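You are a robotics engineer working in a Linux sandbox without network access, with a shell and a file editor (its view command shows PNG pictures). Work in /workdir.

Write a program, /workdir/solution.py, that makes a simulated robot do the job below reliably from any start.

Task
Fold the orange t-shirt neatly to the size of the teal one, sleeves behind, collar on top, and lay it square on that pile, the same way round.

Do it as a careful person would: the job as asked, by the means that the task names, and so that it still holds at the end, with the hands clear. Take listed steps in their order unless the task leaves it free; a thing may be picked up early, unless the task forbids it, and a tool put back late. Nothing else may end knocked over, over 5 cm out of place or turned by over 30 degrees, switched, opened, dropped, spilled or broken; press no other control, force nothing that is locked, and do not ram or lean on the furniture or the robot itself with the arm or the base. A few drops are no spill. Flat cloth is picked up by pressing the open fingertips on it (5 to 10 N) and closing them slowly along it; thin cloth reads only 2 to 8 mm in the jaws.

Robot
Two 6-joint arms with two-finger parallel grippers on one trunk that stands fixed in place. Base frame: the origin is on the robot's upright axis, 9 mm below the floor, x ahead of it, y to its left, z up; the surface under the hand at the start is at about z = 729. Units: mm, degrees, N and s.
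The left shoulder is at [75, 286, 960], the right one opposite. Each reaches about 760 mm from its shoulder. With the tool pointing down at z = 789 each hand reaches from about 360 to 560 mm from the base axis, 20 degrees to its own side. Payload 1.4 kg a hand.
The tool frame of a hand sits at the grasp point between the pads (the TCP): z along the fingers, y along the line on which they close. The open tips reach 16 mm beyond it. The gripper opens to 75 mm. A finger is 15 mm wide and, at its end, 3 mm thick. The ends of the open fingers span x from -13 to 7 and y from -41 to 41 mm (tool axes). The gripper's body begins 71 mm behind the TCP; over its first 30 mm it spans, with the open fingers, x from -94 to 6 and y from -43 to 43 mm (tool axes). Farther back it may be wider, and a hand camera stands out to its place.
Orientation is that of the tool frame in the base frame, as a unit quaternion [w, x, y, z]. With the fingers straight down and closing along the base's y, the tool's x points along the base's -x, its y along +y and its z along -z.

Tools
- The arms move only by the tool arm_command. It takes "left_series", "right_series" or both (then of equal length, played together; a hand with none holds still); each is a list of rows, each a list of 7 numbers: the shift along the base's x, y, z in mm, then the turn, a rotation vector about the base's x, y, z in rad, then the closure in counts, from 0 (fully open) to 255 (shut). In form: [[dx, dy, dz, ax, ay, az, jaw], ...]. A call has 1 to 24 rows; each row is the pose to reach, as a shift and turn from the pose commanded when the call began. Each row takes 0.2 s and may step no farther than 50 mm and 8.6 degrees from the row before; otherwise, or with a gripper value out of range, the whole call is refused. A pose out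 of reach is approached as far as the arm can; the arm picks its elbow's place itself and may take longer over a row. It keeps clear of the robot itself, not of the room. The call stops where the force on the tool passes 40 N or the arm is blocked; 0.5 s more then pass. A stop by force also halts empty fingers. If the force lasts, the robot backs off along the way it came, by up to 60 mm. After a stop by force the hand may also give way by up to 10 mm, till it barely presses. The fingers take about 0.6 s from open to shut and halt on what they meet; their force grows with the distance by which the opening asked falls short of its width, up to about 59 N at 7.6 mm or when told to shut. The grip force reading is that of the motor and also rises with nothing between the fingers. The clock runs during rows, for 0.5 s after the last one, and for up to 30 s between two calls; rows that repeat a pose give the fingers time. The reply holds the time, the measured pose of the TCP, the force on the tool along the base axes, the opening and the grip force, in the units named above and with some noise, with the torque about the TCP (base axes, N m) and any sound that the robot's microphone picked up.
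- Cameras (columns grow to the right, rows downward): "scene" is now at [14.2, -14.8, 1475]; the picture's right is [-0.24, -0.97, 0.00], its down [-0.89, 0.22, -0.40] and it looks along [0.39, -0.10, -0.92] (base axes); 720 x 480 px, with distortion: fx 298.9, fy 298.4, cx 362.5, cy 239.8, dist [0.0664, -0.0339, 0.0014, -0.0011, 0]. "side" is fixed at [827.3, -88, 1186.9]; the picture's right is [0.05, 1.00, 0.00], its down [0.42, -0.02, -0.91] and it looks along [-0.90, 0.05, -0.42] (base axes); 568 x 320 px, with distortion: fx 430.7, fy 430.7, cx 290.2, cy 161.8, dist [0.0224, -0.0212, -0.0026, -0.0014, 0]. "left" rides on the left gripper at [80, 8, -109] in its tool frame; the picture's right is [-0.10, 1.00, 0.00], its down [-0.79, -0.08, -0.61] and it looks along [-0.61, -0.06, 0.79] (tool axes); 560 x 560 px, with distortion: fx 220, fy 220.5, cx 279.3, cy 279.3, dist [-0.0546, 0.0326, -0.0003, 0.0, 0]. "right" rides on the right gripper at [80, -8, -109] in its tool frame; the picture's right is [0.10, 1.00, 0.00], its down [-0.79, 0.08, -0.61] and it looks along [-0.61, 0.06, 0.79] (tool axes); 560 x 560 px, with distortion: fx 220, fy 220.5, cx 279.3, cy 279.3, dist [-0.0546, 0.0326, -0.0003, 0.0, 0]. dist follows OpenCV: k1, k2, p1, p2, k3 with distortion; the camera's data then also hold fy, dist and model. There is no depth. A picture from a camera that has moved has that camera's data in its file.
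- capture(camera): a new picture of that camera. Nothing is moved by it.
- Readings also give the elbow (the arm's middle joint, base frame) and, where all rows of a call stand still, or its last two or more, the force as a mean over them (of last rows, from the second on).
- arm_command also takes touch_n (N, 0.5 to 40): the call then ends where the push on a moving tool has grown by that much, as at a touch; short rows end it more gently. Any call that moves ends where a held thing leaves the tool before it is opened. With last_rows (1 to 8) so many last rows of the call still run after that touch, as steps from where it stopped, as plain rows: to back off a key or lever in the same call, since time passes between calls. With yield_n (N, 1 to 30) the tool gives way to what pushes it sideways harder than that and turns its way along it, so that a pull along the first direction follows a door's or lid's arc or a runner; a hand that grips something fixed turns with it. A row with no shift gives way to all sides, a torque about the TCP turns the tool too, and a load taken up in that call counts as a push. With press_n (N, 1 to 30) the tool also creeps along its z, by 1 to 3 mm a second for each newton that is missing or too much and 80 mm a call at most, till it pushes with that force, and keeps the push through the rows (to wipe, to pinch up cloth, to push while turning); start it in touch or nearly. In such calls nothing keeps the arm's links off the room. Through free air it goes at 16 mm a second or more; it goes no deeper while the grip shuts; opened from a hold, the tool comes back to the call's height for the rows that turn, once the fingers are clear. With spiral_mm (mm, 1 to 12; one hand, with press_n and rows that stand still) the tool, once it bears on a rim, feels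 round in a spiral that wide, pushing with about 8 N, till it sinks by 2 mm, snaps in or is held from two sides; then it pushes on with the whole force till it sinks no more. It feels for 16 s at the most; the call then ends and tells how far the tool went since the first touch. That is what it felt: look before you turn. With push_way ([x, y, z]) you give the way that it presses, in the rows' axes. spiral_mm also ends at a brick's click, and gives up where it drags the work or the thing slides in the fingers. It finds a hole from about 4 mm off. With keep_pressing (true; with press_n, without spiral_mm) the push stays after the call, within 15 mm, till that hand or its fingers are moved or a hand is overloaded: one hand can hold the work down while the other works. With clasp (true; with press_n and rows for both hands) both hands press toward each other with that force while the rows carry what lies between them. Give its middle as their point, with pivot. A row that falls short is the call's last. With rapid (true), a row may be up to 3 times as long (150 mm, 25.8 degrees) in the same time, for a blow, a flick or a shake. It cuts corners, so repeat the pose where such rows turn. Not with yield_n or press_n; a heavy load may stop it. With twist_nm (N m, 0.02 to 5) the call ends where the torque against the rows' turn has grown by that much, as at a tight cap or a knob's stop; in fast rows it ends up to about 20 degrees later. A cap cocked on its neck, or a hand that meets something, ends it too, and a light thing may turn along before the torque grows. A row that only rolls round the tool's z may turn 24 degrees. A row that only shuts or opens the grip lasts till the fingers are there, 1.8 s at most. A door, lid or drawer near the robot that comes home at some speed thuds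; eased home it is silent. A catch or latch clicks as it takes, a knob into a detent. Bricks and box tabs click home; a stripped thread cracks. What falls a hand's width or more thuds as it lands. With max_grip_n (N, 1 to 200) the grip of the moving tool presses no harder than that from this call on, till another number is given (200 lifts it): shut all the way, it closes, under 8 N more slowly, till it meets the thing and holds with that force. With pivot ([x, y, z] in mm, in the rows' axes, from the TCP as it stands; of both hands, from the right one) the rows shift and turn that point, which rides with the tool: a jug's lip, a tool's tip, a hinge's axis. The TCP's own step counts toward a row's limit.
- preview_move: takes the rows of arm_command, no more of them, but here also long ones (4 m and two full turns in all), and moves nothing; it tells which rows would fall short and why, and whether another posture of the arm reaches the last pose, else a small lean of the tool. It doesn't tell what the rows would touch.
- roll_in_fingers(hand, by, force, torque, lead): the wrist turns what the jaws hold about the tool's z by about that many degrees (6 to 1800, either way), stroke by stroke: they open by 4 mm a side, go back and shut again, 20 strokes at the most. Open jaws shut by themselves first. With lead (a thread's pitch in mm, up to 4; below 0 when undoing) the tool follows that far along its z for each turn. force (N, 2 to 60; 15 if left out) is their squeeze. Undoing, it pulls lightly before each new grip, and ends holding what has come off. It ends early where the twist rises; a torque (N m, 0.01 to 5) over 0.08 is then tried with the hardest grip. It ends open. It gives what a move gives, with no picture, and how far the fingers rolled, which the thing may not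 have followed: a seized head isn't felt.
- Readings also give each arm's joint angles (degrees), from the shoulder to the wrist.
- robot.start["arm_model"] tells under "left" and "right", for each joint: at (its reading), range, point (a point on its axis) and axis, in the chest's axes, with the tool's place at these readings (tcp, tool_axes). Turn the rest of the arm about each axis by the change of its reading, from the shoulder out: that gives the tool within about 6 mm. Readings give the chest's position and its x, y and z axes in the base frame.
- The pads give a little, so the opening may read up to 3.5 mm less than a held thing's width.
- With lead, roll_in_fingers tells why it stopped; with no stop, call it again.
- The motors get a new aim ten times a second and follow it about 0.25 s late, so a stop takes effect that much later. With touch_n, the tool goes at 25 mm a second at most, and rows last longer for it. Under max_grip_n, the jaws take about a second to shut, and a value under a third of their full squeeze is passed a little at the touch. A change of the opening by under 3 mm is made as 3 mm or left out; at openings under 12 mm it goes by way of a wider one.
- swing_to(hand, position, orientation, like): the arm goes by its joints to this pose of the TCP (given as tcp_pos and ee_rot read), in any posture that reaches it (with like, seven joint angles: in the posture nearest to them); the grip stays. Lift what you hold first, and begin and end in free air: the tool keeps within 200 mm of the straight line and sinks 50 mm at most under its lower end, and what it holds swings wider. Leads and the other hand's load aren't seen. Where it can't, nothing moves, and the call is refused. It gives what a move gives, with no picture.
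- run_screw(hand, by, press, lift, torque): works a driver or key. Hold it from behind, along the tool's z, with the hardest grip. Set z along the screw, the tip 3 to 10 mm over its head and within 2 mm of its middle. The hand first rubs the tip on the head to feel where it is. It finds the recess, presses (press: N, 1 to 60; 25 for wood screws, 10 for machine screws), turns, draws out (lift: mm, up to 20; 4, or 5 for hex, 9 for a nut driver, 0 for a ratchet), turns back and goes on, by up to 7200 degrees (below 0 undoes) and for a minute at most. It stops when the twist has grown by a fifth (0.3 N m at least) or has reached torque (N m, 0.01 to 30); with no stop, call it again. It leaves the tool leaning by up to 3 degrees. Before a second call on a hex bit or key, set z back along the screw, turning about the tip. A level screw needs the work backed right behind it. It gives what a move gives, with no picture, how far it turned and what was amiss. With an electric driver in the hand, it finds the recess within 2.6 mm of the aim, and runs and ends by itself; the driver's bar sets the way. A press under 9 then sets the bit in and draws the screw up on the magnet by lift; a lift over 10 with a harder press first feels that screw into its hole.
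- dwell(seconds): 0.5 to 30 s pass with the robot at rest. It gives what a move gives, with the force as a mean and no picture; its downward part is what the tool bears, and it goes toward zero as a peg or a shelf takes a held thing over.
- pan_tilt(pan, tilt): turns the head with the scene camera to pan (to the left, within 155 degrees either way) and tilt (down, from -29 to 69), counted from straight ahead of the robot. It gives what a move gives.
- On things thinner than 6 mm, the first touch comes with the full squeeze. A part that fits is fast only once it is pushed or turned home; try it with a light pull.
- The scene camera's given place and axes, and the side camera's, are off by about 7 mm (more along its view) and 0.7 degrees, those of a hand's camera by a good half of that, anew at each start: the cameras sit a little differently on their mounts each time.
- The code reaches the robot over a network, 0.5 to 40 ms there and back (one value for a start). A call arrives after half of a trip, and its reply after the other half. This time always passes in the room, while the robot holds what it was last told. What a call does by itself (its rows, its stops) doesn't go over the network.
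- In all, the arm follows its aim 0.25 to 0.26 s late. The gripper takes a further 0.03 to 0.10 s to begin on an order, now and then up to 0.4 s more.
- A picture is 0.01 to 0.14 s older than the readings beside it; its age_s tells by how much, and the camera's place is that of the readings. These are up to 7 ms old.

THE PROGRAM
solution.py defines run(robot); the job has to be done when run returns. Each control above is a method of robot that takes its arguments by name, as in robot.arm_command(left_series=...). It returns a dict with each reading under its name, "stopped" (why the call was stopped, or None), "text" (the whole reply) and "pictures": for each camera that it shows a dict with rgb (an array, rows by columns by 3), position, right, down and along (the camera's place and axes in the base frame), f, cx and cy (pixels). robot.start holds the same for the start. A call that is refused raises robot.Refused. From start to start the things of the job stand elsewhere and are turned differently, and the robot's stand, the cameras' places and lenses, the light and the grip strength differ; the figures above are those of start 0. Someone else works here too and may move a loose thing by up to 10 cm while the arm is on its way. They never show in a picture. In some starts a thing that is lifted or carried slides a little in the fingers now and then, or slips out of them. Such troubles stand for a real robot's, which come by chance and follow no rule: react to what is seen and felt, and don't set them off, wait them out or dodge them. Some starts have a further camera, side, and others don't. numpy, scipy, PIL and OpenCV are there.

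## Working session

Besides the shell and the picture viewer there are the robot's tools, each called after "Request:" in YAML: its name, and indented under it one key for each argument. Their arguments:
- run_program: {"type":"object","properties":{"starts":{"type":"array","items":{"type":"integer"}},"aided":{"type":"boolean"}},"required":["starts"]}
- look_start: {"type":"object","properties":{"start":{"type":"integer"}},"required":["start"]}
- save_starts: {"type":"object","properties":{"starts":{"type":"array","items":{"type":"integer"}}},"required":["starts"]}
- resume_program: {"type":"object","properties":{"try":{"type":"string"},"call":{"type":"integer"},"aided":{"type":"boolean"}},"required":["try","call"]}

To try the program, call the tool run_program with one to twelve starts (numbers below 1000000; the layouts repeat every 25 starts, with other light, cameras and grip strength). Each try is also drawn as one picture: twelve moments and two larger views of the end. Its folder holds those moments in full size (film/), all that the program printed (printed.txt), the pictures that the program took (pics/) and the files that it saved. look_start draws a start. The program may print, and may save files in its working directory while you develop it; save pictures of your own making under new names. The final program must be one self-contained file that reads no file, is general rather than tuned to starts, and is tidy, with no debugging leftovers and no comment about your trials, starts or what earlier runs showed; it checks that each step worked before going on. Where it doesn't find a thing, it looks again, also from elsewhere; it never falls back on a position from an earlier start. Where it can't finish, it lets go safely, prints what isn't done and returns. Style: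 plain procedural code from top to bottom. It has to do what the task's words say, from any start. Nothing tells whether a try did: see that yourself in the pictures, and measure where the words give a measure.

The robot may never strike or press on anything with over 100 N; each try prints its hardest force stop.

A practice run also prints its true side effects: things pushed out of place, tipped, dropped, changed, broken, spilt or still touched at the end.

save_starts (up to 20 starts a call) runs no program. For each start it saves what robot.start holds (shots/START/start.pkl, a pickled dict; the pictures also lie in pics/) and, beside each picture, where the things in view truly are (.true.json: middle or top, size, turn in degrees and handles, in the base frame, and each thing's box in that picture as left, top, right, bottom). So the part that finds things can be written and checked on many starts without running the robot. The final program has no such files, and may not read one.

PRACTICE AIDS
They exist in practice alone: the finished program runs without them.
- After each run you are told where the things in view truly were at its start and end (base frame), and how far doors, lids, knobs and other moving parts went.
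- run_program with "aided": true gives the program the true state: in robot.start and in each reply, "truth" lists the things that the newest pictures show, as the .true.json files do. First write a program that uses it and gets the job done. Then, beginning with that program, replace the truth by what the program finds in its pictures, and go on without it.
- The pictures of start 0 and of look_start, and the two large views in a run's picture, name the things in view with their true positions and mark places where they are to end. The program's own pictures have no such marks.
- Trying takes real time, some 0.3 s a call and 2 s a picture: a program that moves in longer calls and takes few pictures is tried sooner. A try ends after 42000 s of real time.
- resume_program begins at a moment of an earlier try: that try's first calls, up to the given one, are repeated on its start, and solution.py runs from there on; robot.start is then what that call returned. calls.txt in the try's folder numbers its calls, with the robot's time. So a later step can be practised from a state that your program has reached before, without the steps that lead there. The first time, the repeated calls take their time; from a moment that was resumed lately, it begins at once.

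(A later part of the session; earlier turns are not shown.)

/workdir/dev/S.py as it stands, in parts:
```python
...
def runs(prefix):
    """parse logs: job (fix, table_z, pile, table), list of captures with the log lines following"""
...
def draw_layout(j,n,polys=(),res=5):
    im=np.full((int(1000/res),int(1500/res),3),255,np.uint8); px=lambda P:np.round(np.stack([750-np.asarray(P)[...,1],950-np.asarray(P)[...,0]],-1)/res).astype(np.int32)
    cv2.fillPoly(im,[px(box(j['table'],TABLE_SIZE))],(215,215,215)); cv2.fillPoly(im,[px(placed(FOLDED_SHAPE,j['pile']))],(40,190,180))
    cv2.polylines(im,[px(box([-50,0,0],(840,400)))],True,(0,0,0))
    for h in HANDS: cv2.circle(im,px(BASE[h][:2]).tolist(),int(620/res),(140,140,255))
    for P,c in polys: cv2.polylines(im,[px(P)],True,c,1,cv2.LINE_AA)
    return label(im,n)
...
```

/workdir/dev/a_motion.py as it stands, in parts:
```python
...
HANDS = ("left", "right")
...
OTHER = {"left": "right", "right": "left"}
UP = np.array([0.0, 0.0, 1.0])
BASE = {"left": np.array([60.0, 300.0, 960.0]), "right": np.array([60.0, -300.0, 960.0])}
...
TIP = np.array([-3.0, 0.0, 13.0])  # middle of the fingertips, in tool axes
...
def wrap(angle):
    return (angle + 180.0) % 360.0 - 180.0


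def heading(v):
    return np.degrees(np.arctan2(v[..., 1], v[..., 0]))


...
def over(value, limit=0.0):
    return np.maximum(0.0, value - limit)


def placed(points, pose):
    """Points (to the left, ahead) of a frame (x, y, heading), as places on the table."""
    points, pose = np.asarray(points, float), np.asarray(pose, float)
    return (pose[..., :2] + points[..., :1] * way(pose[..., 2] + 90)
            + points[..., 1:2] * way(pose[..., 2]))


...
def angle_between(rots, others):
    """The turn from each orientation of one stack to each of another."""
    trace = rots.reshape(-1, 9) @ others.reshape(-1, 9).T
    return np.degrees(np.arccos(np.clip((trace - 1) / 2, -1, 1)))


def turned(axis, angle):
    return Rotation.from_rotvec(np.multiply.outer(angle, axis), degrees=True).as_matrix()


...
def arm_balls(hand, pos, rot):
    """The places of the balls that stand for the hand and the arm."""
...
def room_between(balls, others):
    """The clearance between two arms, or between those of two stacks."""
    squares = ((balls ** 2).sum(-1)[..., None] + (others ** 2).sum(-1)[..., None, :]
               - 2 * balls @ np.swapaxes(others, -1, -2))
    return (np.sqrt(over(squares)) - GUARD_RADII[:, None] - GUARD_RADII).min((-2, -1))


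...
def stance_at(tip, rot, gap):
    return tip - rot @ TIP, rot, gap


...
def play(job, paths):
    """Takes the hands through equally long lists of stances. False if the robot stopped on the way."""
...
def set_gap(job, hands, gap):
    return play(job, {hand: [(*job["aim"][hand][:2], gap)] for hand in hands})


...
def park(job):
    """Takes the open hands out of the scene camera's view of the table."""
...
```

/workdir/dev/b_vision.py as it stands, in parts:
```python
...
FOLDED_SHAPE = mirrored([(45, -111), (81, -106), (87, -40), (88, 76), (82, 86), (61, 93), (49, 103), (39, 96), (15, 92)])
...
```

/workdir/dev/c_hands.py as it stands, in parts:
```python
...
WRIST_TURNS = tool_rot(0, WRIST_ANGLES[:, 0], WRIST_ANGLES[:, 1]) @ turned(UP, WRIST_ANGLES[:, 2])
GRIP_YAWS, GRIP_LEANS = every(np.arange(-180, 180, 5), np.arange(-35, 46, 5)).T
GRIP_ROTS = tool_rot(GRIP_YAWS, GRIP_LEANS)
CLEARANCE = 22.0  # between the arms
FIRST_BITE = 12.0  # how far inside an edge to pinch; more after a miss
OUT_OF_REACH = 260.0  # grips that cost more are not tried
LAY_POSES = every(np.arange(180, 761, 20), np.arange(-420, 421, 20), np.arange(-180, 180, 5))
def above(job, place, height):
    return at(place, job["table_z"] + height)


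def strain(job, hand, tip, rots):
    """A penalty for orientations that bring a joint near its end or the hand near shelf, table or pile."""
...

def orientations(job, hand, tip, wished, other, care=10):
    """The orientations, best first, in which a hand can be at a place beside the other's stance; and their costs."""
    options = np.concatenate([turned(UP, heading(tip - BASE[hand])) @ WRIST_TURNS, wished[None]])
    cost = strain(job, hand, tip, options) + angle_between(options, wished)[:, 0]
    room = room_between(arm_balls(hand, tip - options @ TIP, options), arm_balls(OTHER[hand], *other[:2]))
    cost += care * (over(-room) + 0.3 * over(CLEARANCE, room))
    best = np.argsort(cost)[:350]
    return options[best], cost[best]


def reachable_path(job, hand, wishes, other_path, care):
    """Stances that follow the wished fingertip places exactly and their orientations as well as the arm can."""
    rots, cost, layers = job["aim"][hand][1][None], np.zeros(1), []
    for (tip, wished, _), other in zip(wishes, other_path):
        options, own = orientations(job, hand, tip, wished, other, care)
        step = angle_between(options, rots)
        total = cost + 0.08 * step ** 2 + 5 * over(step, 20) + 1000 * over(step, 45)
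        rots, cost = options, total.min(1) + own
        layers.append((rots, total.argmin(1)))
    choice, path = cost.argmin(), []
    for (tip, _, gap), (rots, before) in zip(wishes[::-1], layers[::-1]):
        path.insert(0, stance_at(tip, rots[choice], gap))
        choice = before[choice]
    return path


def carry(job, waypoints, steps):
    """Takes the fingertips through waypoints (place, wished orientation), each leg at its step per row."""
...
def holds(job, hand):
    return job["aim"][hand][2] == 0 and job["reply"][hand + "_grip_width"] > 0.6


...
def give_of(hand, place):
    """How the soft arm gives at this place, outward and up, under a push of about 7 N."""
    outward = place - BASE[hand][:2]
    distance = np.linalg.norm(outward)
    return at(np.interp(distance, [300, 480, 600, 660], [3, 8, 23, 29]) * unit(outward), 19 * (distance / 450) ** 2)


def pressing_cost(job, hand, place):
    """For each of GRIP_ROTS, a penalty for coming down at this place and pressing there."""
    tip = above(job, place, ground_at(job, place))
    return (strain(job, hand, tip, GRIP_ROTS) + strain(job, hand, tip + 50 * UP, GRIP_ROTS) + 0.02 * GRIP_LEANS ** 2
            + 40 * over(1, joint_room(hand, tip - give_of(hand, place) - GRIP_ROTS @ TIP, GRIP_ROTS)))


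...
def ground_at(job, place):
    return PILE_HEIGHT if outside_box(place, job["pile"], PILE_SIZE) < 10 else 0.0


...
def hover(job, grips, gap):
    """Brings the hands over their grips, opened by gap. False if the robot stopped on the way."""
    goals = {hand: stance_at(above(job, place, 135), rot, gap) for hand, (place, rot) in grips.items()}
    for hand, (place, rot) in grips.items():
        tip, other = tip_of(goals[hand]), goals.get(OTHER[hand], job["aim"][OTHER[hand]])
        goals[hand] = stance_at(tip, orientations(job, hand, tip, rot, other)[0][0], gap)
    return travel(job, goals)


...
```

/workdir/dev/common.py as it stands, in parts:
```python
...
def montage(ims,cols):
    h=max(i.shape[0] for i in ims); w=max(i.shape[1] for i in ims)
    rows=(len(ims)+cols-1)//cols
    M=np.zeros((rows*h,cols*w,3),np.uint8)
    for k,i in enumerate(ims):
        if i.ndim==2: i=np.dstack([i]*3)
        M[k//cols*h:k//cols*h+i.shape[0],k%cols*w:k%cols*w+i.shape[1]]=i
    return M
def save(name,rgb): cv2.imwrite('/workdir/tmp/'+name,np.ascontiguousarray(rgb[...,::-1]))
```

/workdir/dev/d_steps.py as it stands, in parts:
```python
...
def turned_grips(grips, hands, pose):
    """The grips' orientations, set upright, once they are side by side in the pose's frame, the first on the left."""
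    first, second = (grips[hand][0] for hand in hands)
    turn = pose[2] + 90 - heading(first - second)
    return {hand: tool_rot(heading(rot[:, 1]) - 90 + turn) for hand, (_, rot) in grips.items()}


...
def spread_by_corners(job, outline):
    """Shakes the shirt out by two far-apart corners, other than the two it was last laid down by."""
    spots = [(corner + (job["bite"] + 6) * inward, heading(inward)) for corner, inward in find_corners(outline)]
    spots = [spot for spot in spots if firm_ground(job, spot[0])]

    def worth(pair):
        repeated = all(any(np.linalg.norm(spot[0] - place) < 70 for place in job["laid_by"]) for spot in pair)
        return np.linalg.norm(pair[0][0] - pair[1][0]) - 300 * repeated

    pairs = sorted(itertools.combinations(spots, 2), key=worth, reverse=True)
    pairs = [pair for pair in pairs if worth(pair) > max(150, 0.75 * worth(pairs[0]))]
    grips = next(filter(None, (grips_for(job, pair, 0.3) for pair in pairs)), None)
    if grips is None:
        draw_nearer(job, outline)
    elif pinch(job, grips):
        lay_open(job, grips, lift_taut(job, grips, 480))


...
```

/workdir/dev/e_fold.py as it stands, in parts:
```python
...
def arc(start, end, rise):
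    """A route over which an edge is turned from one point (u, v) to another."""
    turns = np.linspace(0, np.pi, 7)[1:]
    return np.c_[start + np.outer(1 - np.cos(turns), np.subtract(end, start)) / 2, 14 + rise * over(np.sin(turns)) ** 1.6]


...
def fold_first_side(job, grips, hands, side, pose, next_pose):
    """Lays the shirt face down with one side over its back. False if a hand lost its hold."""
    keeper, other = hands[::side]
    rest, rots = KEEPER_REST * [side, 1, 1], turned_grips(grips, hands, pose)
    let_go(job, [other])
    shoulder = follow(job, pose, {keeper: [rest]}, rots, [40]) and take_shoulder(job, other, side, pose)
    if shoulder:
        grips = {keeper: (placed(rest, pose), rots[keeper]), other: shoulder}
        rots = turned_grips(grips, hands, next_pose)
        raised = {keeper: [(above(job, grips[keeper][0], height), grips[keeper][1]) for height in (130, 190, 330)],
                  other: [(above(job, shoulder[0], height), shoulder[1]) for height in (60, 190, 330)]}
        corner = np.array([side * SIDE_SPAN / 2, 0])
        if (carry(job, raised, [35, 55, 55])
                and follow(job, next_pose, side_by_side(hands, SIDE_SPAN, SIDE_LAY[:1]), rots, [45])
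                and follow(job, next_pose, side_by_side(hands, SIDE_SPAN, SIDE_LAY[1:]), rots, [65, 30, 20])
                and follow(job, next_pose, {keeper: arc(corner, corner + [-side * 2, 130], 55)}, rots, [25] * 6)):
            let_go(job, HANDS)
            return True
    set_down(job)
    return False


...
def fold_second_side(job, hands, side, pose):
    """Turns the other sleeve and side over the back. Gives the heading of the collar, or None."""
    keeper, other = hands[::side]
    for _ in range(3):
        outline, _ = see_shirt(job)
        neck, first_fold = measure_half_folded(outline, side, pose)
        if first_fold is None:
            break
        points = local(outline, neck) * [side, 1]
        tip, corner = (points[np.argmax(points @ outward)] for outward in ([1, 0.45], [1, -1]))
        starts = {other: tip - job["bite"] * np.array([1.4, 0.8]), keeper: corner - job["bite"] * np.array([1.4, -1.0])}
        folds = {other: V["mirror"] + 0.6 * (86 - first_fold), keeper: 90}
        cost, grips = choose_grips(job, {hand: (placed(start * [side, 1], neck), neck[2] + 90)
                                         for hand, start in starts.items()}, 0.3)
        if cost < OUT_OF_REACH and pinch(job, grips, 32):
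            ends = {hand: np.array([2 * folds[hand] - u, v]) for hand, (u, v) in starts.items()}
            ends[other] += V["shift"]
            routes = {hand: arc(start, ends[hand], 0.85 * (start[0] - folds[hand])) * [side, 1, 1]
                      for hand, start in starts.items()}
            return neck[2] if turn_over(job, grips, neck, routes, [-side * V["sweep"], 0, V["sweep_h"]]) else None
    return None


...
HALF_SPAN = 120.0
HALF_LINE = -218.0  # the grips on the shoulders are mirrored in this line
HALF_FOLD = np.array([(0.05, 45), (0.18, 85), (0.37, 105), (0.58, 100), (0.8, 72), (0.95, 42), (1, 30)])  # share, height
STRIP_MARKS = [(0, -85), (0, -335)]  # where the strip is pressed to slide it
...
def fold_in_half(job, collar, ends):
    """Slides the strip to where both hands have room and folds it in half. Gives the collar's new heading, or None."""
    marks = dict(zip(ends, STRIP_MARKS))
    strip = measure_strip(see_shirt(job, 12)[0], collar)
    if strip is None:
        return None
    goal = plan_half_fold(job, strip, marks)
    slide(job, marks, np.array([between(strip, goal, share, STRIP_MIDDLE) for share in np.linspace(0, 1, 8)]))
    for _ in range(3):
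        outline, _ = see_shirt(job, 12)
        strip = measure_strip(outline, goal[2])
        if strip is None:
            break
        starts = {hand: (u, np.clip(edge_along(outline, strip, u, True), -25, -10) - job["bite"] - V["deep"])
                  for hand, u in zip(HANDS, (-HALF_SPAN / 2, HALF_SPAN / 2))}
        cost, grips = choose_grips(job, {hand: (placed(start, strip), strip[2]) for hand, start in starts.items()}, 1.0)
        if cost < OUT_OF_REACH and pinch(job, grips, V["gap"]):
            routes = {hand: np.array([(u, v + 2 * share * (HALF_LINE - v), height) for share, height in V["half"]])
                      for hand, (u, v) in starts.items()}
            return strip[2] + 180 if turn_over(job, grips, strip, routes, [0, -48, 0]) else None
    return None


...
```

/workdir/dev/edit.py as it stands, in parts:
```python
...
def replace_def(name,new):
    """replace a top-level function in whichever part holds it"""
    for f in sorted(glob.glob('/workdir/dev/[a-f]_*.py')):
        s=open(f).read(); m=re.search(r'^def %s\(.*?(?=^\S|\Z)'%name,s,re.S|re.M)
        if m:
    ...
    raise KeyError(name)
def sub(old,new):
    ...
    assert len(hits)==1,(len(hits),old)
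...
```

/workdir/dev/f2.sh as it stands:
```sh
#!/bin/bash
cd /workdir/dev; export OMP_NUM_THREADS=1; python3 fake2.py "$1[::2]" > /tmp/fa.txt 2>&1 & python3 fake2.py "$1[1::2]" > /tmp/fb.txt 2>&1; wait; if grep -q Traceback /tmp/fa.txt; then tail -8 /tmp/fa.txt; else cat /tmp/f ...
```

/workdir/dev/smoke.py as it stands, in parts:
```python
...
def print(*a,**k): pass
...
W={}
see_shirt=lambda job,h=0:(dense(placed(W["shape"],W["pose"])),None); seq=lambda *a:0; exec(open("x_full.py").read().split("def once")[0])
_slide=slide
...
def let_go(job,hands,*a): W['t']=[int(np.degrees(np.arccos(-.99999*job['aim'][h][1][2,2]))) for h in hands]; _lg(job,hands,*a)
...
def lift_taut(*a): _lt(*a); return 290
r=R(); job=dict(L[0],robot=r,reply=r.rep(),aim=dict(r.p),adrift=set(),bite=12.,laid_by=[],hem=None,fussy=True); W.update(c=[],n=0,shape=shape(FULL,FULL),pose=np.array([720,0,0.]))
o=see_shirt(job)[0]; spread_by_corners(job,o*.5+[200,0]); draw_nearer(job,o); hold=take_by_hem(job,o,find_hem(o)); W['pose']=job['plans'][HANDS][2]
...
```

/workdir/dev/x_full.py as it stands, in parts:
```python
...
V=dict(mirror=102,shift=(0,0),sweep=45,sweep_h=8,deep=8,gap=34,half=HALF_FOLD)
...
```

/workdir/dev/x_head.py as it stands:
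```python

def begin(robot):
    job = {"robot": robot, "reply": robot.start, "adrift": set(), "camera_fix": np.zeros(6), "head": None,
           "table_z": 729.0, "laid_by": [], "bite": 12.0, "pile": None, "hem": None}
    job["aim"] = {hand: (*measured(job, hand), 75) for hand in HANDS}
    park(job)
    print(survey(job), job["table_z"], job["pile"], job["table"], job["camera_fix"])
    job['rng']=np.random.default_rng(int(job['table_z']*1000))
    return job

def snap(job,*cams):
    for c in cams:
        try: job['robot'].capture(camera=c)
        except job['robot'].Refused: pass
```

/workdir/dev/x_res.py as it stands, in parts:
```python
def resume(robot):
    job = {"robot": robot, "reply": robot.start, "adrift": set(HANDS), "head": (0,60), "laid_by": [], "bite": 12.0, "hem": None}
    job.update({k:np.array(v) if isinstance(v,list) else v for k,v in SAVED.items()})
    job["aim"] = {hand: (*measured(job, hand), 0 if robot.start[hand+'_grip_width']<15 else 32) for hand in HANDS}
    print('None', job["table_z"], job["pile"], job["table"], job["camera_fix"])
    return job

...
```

```bash
cd /workdir/dev && cat S.py && for f in sum.py row.py pl.py steps.py l1.py lg.sh; do echo "=== $f"; cat $f; done; nproc
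```

```text
import glob,pickle,json,sys
from common import montage,save,loadpic
for f in sorted(glob.glob('/workdir/dev/[a-f]_*.py')): exec(compile(open(f).read(),f,'exec'))
np.set_printoptions(precision=1,suppress=True,linewidth=200)
def surveys():
    for d in sorted(glob.glob('/workdir/runs/015_*'),key=lambda d:int(d.split('start')[1])):
        s=pickle.load(open(d+'/survey.pkl','rb')); s['n']=int(d.split('start')[1]); s['T']={t['name']:t for t in s['truth']}
        s['table']=s['T']['orange t-shirt']['own_corners'][2][2]-1; s['p']=corrected(s['pic'],s['fix']); yield s
def upright(im,sc=1): return cv2.resize(np.ascontiguousarray(im.transpose(1,0,2)[::-1,::-1]).clip(0,255).astype(np.uint8),None,fx=sc,fy=sc,interpolation=cv2.INTER_AREA)
def cells(P): return np.round((np.asarray(P)-CORNER)/CELL).astype(np.int32)
def label(im,t): cv2.putText(im,str(t),(3,14),0,0.5,(255,255,0),3); cv2.putText(im,str(t),(3,14),0,0.5,(0,0,0),1); return im
import os
if os.path.exists('/workdir/tmp/m.png'): os.remove('/workdir/tmp/m.png')
import re
def runs(prefix):
    """parse logs: job (fix, table_z, pile, table), list of captures with the log lines following"""
    for d in sorted(glob.glob(f'/workdir/runs/{prefix}*'),key=lambda d:(d.split('_start')[0],int(d.split('start')[1]))):
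        if not os.path.exists(d+'/log.txt'): continue
        fs=[f for f in sorted(glob.glob(d+'/pics/*.png')) if not os.path.basename(f).startswith('000')]
        if not glob.glob(d+'/pics/000_*'): fs=fs[len(fs)-len(re.findall(r'^#\d+ capture',open(d+'/log.txt').read(),re.M)):]
        caps=[]; job={'n':int(d.split('start')[1]),'dir':d,'caps':caps,'camera_fix':np.zeros(6),'table_z':725.}
        for l in open(d+'/log.txt'):
            l=l.rstrip()
            if re.match(r'#\d+ capture',l):
                t=l.split(' ',3)[3] if len(l.split(' ',3))>3 else ''
                caps.append({'f':fs[len(caps)] if len(caps)<len(fs) else None,'truth':eval(t) if t.strip() else None,'lines':[],'call':int(l.split()[0][1:])})
            elif l.startswith(('None ','SURVEY ')):
                v=[float(x) for x in re.findall(r'-?\d+\.?\d*',l)]
                job.update(table_z=v[0],pile=np.array(v[1:4]),table=np.array(v[4:7]),camera_fix=np.array(v[7:13]))
            elif caps: caps[-1]['lines'].append(l)
        job['steps']=[c for c in caps if any(l.startswith('STEP') for l in c['lines'])]
        yield job
def pic(job,c): return corrected(loadpic(c['f']),job['camera_fix']) if 'scene' in c['f'] else loadpic(c['f'])
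def plan(p,pose,half,res,z):
    u=np.arange(half[0],-half[0],-res); v=np.arange(half[1],-half[1],-res)
    return resample(p,placed(np.dstack(np.meshgrid(u,v)),pose),z).clip(0,255).astype(np.uint8)
def box(pose,size): return placed(np.array([[1,1],[1,-1],[-1,-1],[-1,1]])*np.array(size)/2,pose)
def draw_layout(j,n,polys=(),res=5):
    im=np.full((int(1000/res),int(1500/res),3),255,np.uint8); px=lambda P:np.round(np.stack([750-np.asarray(P)[...,1],950-np.asarray(P)[...,0]],-1)/res).astype(np.int32)
    cv2.fillPoly(im,[px(box(j['table'],TABLE_SIZE))],(215,215,215)); cv2.fillPoly(im,[px(placed(FOLDED_SHAPE,j['pile']))],(40,190,180))
    cv2.polylines(im,[px(box([-50,0,0],(840,400)))],True,(0,0,0))
    for h in HANDS: cv2.circle(im,px(BASE[h][:2]).tolist(),int(620/res),(140,140,255))
    for P,c in polys: cv2.polylines(im,[px(P)],True,c,1,cv2.LINE_AA)
    return label(im,n)
def nums(l): return np.array([float(x) for x in re.findall(r'-?\d+\.?\d*',l[l.index('['):])])
def tag(c,t):
    for l in c['lines']:
        if l.startswith(t): return l
=== sum.py
"""sum.py RUN: one compact line of events per start"""
import sys,glob,re
for d in sorted(glob.glob(f'/workdir/runs/{sys.argv[1]}*'),key=lambda d:int(d.split('start')[1])):
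    out=[]; t=''; n=''
    for l in open(d+'/log.txt'):
        l=l.rstrip(); m=re.match(r'#(\d+) t([\d.]+)',l)
        if m: n,t=m.groups()
        if l.startswith('>> '):
            a={'spread_by_corners':'spread','take_by_hem':'HEM','lay_open':'','fold_first_side':'S1@'+n,'fold_second_side':'S2@'+n,'fold_in_half':'H4@'+n,'slide':'sl','draw_onto_pile':'T@'+n}.get(l[3:],l[3:])
            if a: out.append(a)
        elif l.startswith('<< pinch') and l.endswith('False'): out.append('miss')
        elif l.startswith('<< lift_taut'): out.append(l.split()[-1])
        elif l.startswith('PLAN collar'): out.append('('+l[12:l.index('[')].strip()+')')
        elif l.startswith('PILE MOVED folded teal'): out.append('PM'+n)
        elif l.startswith(('BAD','OK','Not done')): out.append(l[:60])
        elif 'Error' in l or 'Refused' in l: out.append(l[:80])
        elif '!!' in l: out.append('!'+('lean' if 'leant' in l else 'body' if "robot's body" in l else 'reach' if 'out of reach' in l else l[l.index('!!')+3:][:30])+n)
    print(d.split('start')[1],'t'+t,*out)
=== row.py
"""row.py RUNS [starts] [size] [per line]: S1, strip, packet first/last, end, closeup for each start (last attempt)"""
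from S import *
N=int(sys.argv[3]) if len(sys.argv)>3 else 150; ims=[]
for r in sys.argv[1].split(','):
  for j in runs(r):
    if len(sys.argv)>2 and sys.argv[2] and j['n'] not in eval(sys.argv[2]): continue
    got={}
    for c in j['caps']:
        for l in c['lines']:
            w=l.split()
            if len(w)>2 and w[0] in('PLAN','CLOSE','STEP') and w[1] in('S1','strip','packet','end','top','T'):
                if w[1]=='S1': got={}
                if w[1]!='packet' or 'packet' not in got: got['end' if w[1]=='top' else w[1]]=(c,l,w)
    if not got: continue
    for k in('S1','strip','packet','end','T'):
        if k not in got: ims.append(np.zeros((N,N,3),np.uint8)); continue
        c,l,w=got[k]; v=nums(l); H=240 if k in('S1','strip') else 150; z=v[3] if w[0]=='CLOSE' else 56 if k=='end' else 10
        im=plan(pic(j,c),v[:3],(H,H),2*H/N,j['table_z']+z)[:N,:N].copy(); q=lambda v:tuple((N/2+np.array(v)*N/2/H).astype(int).tolist())
        if H==150: cv2.rectangle(im,q((-92,-111)),q((92,111)),(0,0,255))
        ims.append(label(im,'%d '%j['n']+l[len(w[0])+len(w[1])+2:l.index('[')]))
save('m.png',montage(ims,5*(int(sys.argv[4]) if len(sys.argv)>4 else 2)))
=== pl.py
"""pl.py RUN names cols [starts] [size]: plan views of the PLAN/CLOSE/end pictures with these names"""
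from S import *
names=sys.argv[2].split(','); cols=int(sys.argv[3]); N=int(sys.argv[5]) if len(sys.argv)>5 else 1500//cols; ims=[]
for r in sys.argv[1].split(','):
  for j in runs(r):
    if len(sys.argv)>4 and sys.argv[4] and j['n'] not in eval(sys.argv[4]): continue
    for c in j['caps']:
        for l in c['lines']:
            w=l.split()
            if len(w)>2 and w[0] in('PLAN','CLOSE','STEP') and w[1] in names:
                v=nums(l); H=150 if w[0]!='PLAN' or w[1] in('packet','top') else 250; z=v[3] if w[0]=='CLOSE' else 56 if w[1] in('end','top') else 10
                im=plan(pic(j,c),v[:3],(H,H),2*H/N,j['table_z']+z)[:N,:N].copy(); q=lambda v:tuple((N/2+np.array(v)*N/2/H).astype(int).tolist())
                if H==150: cv2.rectangle(im,q((-92,-111)),q((92,111)),(0,0,255))
                if w[1] in('collar','neck'): cv2.circle(im,q((0,-100)),2,(0,0,255))
                ims.append(label(im,'%d '%j['n']+l[len(w[0])+1:l.index('[')].replace('collar ','')))
save('m.png',montage(ims[:48],cols))
=== steps.py
from S import *
pre=sys.argv[1]; only=eval(sys.argv[2]) if len(sys.argv)>2 else None; res=float(sys.argv[3]) if len(sys.argv)>3 else 4.5
sl=eval('np.s_[%s]'%sys.argv[4]) if len(sys.argv)>4 else np.s_[1:]
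rows=[]
for j in runs(pre):
    if only and j['n'] not in only: continue
    r=[]
    for k,c in list(enumerate(j['steps']))[sl]:
        p=pic(j,c); o=find_shirt(j,p); m=(o.min(0)+o.max(0))/2 if o is not None else np.array([450,0.])
        act=[l[3:].replace('spread_by_','') for l in c['lines'] if l.startswith('>>')]
        r.append(label(plan(p,np.r_[m,0],(300,300),res,j['table_z']+6),'%d.%d %s'%(j['n'],k,act[0][:8] if act else '')))
    rows.append(r)
n=max(map(len,rows)); cols=int(sys.argv[5]) if len(sys.argv)>5 else n
save('m.png',montage([i for r in rows for i in r+[np.zeros((1,1,3),np.uint8)]*((-len(r))%min(cols,n))],cols))
=== l1.py
from S import *
L=pickle.load(open('layouts.pkl','rb'))
for j in runs('035'): L[j['n']%25]={k:j[k] for k in('table_z','pile','table')}
pickle.dump(L,open('layouts.pkl','wb'))
ims=[]
for n in range(25):
    j=L[n]; p=j['pile']; print(n,p.round(),end=' | ')
    ims.append(draw_layout(j,n,[(placed([(0,0),(0,110)],p),(0,0,0)),(placed(FOLDED_SHAPE+[245,0],p),(255,120,0))],res=7))
save('m.png',montage(ims,5))
=== lg.sh
#!/bin/bash
# lg.sh RUN START FROM TO
awk -v a=$3 -v b=$4 '/^#[0-9]/{n=substr($1,2)+0} n>=a&&n<=b' /workdir/runs/$1_start$2/log.txt | grep -v -E "capture|swing|MOVED folded blue" | sed -E 's/([0-9]{2})\.[0-9]+/\1/g; s/ +/ /g; s/out of reach, approached as far as the arm can//; s/arm_c //' | cut -c1-${5:-230}
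2
```

```bash
cd /workdir/dev && python3 - <<'E'
from S import *
L=pickle.load(open('layouts.pkl','rb'))
for j in runs('037'): L[j['n']%25]={k:j[k] for k in('table_z','pile','table')}
pickle.dump(L,open('layouts.pkl','wb'))
ims=[]
for n in range(25):
    j=L[n]; p=j['pile']; print(n,p.round(),end=' | ')
    ims.append(draw_layout(j,n,[(placed([(0,0),(0,110)],p),(0,0,0)),(placed(FOLDED_SHAPE+[228,165],p),(255,120,0))],res=6))
save('m.png',montage(ims,5))
E
```

```text
0 [ 389. -474.    1.] | 1 [ 264. -281.  -30.] | 2 [ 357. -206.  -42.] | 3 [ 420. -388.   28.] | 4 [ 494. -518.  -17.] | 5 [ 436. -363.    9.] | 6 [ 368. -253.  -29.] | 7 [ 421. -334.   24.] | 8 [ 154. -404.  -29.] | 9 [ 260. -184.  -45.] | 10 [ 331. -461.  -55.] | 11 [ 314. -311.  -14.] | 12 [471. -75. -23.] | 13 [ 216. -333.  -12.] | 14 [ 447. -598.   26.] | 15 [ 511. -618.   31.] | 16 [678. -26.  20.] | 17 [ 313. -202.  -70.] | 18 [ 451. -297.  -30.] | 19 [715. 159.  33.] | 20 [658.  78.  35.] | 21 [ 458. -171.   -4.] | 22 [ 494. -418.   28.] | 23 [ 463. -459.  -20.] | 24 [ 262. -381.  -35.] | 
```

View /workdir/tmp/m.png

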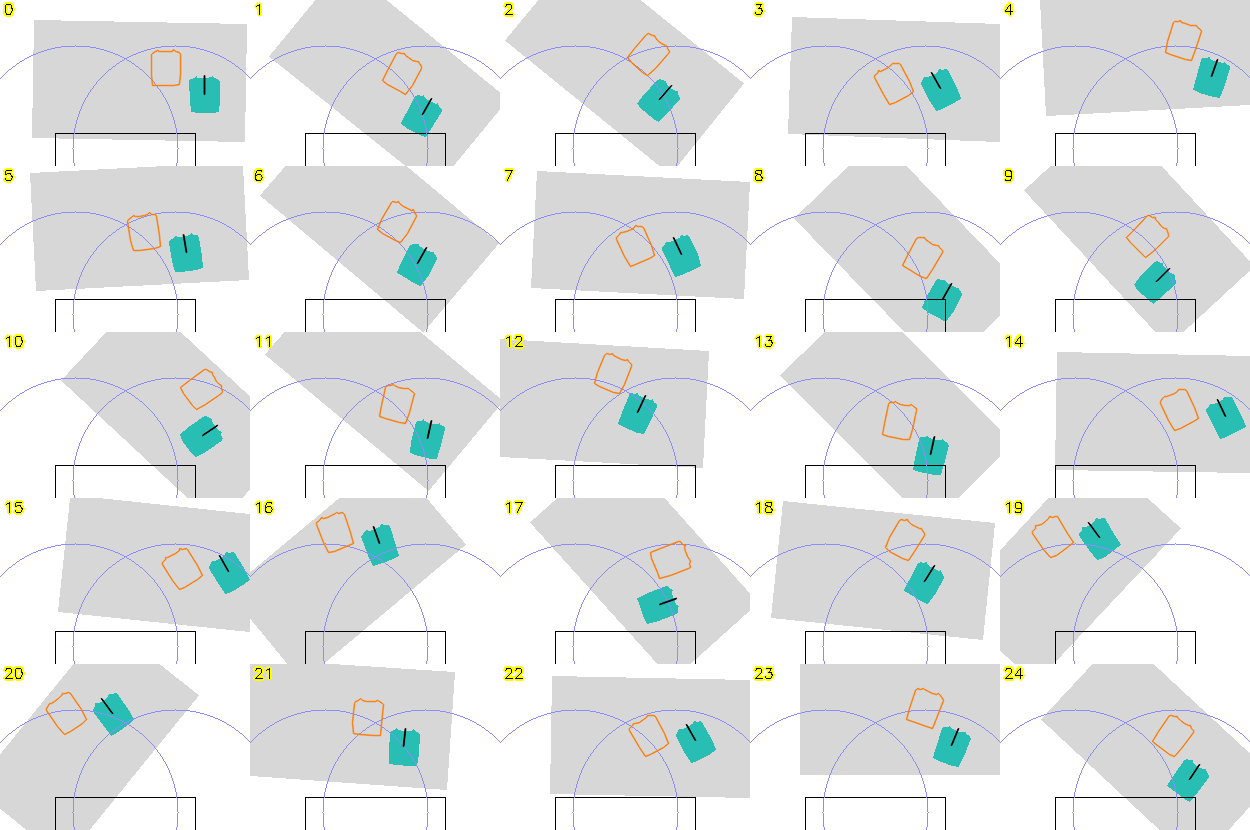

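```bash
cd /workdir/dev && mkdir -p bak/c6 && cp [a-f]_*.py bak/c6/ && python3 - <<'E'
from edit import *
# item 3
replace_def('orientations','''
def orientations(job, hand, tip, wished, other, care=10):
    """The orientations that a hand can take at a place, and their costs beside the other hand's stance."""
    options = np.concatenate([turned(UP, heading(tip - BASE[hand])) @ WRIST_TURNS, wished[None]])
    cost = strain(job, hand, tip, options) + angle_between(options, wished)[:, 0]
    room = room_between(arm_balls(hand, tip - options @ TIP, options), arm_balls(OTHER[hand], *other[:2]))
    return options, cost + care * (over(-room) + 0.3 * over(CLEARANCE, room))
''')
sub('''        step = angle_between(options, rots)
        total = cost + 0.08 * step ** 2 + 5 * over(step, 20) + 1000 * over(step, 45)
        rots, cost = options, total.min(1) + own
''','''        near = np.argsort(own + 20 * over(angle_between(options, rots[cost.argmin()])[:, 0], 45))[:350]
        step = angle_between(options[near], rots)
        total = cost + 0.08 * step ** 2 + 5 * over(step, 20) + 1000 * over(step, 45)
        rots, cost = options[near], total.min(1) + own[near]
''')
sub('''        goals[hand] = stance_at(tip, orientations(job, hand, tip, rot, other)[0][0], gap)
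''','''        options, cost = orientations(job, hand, tip, rot, other)
        goals[hand] = stance_at(tip, options[cost.argmin()], gap)
''')
# item 4
sub('''FIRST_BITE = 12.0  # how far inside an edge to pinch; more after a miss
''','')
replace_def('pinch','''
def bite(job):
    """How far inside an edge to pinch: farther after each miss."""
    return 12.0 + 4 * min(job["misses"], 3)


def pinch(job, grips, gap=34):
    """Presses the open fingertips on the cloth and shuts them. True if every hand holds it.

    After a miss the fingers open wider, press harder and rock to one side or the other.
    """
    gap, force = gap + 4 * min(job["misses"], 3), 1 + 0.15 * min(job["misses"], 3)
    rock = turned([1, 0, 0], (0, 5, -5)[job["misses"] % 3])
    if not hover(job, grips, gap):
        park(job)
        return False
    waypoints, pressed = {}, {}
    for hand, (place, rot) in grips.items():
        ground = above(job, place, ground_at(job, place))
        waypoints[hand] = [(ground + height * UP, rot) for height in (50, 24)]
        pressed[hand] = [stance_at(ground + height * UP - push * force * give_of(hand, place), rot @ rock, gap)
                         for height, push in ((16, 0), (9, 0), (3, 0), (3, 0.5), (3, 1))]
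    if carry(job, waypoints, [45, 26]):
        play(job, pressed)
        if not job["reply"]["stopped"] and set_gap(job, grips, 0) and all(holds(job, hand) for hand in grips):
            job["misses"] = 0
            return True
    job["misses"] += 1
    let_go(job, grips)
    return False
''')
import glob,re
for f in glob.glob('[a-f]_*.py'):
    s=open(f).read(); open(f,'w').write(s.replace('job["bite"]','bite(job)'))
for f in ['x_head.py','x_res.py']:
    s=open(f).read(); open(f,'w').write(s.replace('"bite": 12.0','"misses": 0'))
for f in ['smoke.py','fake2.py']:
    s=open(f).read(); open(f,'w').write(s.replace('bite=12.','misses=0').replace('; exec(open("x_full.py").read().split("def once")[0])',''))
# item 2
sub('V["mirror"] + 0.6 * (86 - first_fold), keeper: 90}','102 + 0.6 * (86 - first_fold), keeper: 96}')
sub('''            ends = {hand: np.array([2 * folds[hand] - u, v]) for hand, (u, v) in starts.items()}
            ends[other] += V["shift"]
            routes = {hand: arc(start, ends[hand], 0.85 * (start[0] - folds[hand])) * [side, 1, 1]
                      for hand, start in starts.items()}
''','''            routes = {hand: arc((u, v), (2 * folds[hand] - u, v), 0.85 * (u - folds[hand])) * [side, 1, 1]
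                      for hand, (u, v) in starts.items()}
''')
sub('[-side * V["sweep"], 0, V["sweep_h"]]','[-side * 45, 0, 8]')
sub('[-side * 2, 130]','[-side * 2, 118]')
sub('HALF_LINE = -218.0','HALF_LINE = -224.0')
sub('[(0.05, 45), (0.18, 85), (0.37, 105), (0.58, 100), (0.8, 72), (0.95, 42), (1, 30)]','[(0.04, 52), (0.16, 112), (0.34, 147), (0.56, 140), (0.79, 91), (0.95, 43), (1, 30)]')
sub('- V["deep"])','- 2)'); sub('pinch(job, grips, V["gap"])','pinch(job, grips)'); sub('in V["half"]','in HALF_FOLD'); sub('[0, -48, 0]','[0, -48, -6]')
E
cat > t1.py <<'E'
from S import *
L=pickle.load(open('layouts.pkl','rb'))
DRAWS=[(-58,165),(-40,125),(-25,95),(0,40),(25,-20),(60,-100),(-58,60),(-58,-40)]
for n in range(25):
    job=L[n]; pile=job['pile']; print('%2d'%n,end=' ')
    for v,ahead in DRAWS:
        start=np.r_[placed([228,ahead],pile),pile[2]]; point=(-74,v); out=[]
        for hand in HANDS:
            c=pressing_cost(job,hand,placed(point,start))+abs(wrap(2*(GRIP_YAWS+90-pile[2]-75)))/2+strain(job,hand,above(job,placed(point,pile),52),GRIP_ROTS)
            out.append((c.min(),hand[0],GRIP_LEANS[c.argmin()]))
        s=min(pressing_cost(job,h,placed((0,-30),start)).min() for h in HANDS)
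        print('| %4.0f%s%+3.0f s%-4.0f'%(*min(out),s),end='')
    print()
E
python3 t1.py
```

```text
 0 |    1r +0 s0   |    1r +0 s0   |    1r +0 s0   |    1r +0 s0   |    1r +0 s0   |    1r +0 s0   |    1r +0 s0   |    1r +0 s0   
 1 |   98r-35 s0   |   18r-30 s0   |   13r-25 s0   |   18r-20 s0   |   10r +0 s0   |    0r +0 s0   |  105r-35 s0   |  105r-35 s0   
 2 |    2r +0 s12  |    2r +0 s2   |    2r +0 s0   |    2r +0 s0   |    2r +0 s0   |    2r +0 s0   |    2r +0 s0   |    2r +0 s0   
 3 |    2r +0 s0   |    2r +0 s0   |    2r +0 s0   |    2r +0 s0   |    2r +0 s0   |    2r +0 s24  |    2r +0 s0   |    9r-10 s0   
 4 |   14r+25 s24  |   10r+20 s12  |   10r+20 s4   |    4r+10 s0   |    4r+10 s0   |   10r+20 s0   |    2r +0 s0   |    2r +0 s0   
 5 |    1r +0 s0   |    1r +0 s0   |    1r +0 s0   |    1r +0 s0   |    1r +0 s0   |    1r +0 s0   |    1r +0 s0   |    1r +0 s0   
 6 |    1r +0 s8   |    1r +0 s0   |    1r +0 s0   |    1r +0 s0   |    1r +0 s0   |    1r +0 s0   |    1r +0 s0   |    1r +0 s0   
 7 |    1r +0 s0   |    1r +0 s0   |    1r +0 s0   |    1r +0 s0   |    1r +0 s0   |    1r +0 s8   |    1r +0 s0   |    7r -5 s0   
 8 |  323r-35 s0   |  197r-35 s0   |   79r-35 s0   |   27r-30 s0   |   22r-25 s0   |   58r-35 s1318|  335r-35 s0   | 1790r-35 s18  
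 9 |  359r-35 s0   |  190r-35 s0   |   25r-35 s0   |   23r-25 s0   |   15r +0 s0   |    0r +0 s0   |  366r-35 s0   |  366r-35 s0   
10 |    0r +0 s2   |    0r +0 s0   |    0r +0 s0   |    0r +0 s0   |    0r +0 s0   |    0r +0 s0   |    0r +0 s0   |    0r +0 s0   
11 |    6r-15 s0   |    3r-10 s0   |    1r +0 s0   |    1r +0 s0   |    1r +0 s0   |    1r +0 s0   |   13r-15 s0   |   13r-15 s0   
12 |   27l+35 s32  |   20l+30 s24  |   15l+25 s12  |   15l+25 s0   |   20l+30 s0   |   32l+35 s0   |    7l+15 s2   |    7l+15 s0   
13 |  536r-35 s0   |  468r-35 s0   |  276r-35 s0   |   32r-35 s0   |   25r-25 s2   |   30r-30 s1534|  546r-35 s0   | 1932r-35 s24  
14 |    6r+15 s0   |    6r+15 s0   |    9r+20 s0   |    9r+20 s0   |   14r+25 s0   |   19r+30 s0   |    6r+15 s0   |    6r+15 s0   
15 |   38r+40 s0   |   40r+35 s0   |   40r+35 s0   |   43r+40 s0   |   48r+40 s0   |   53r+40 s0   |   38r+40 s0   |   38r+40 s0   
16 | 1879l+45 s49  | 1657l+45 s24  | 1828l+45 s18  | 2128l+45 s2   | 2448l+45 s0   | 1709r+45 s0   | 1458l+45 s12  |   25r+35 s0   
17 |    1r -5 s0   |    0r +0 s0   |    0r +0 s0   |    0r +0 s0   |    0r +0 s0   |    0r +0 s0   |    5r +0 s0   |    1l +5 s0   
18 |   13r+25 s24  |    8r+20 s18  |    5r+15 s12  |    1r +5 s0   |    0r +0 s0   |    0r +0 s0   |    0r +0 s4   |    0r +0 s0   
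19 |  872l+45 s32  | 1069l+45 s18  | 1237l+45 s12  | 1534l+45 s0   | 1851l+45 s0   | 2327l+45 s0   |  872l+45 s2   |  872l+45 s0   
20 |   79l+45 s8   |  129l+45 s0   |  846l+45 s0   | 1074l+45 s0   | 1315l+45 s0   | 1686l+45 s0   |   79l+45 s0   |   32r+40 s0   
21 |   19r+30 s18  |   14r+25 s4   |    9r+20 s0   |    3r+10 s0   |    1r +0 s0   |    1r +0 s0   |    1r +0 s0   |    1r +0 s0   
22 |    2r +0 s0   |    2r +0 s0   |    2r +0 s0   |    2r +5 s0   |    4r+10 s0   |    6r+15 s0   |    2r +0 s0   |    2r +0 s0   
23 |    8r+20 s18  |    5r+15 s8   |    2r+10 s0   |    1r +5 s0   |    0r +0 s0   |    1r +5 s0   |    0r +0 s0   |    0r +0 s0   
24 |  295r-35 s0   |   69r-35 s0   |   18r-30 s0   |   23r-25 s0   |    7r-10 s0   |    0r +0 s0   |  289r-35 s0   |  289r-35 s0   
```

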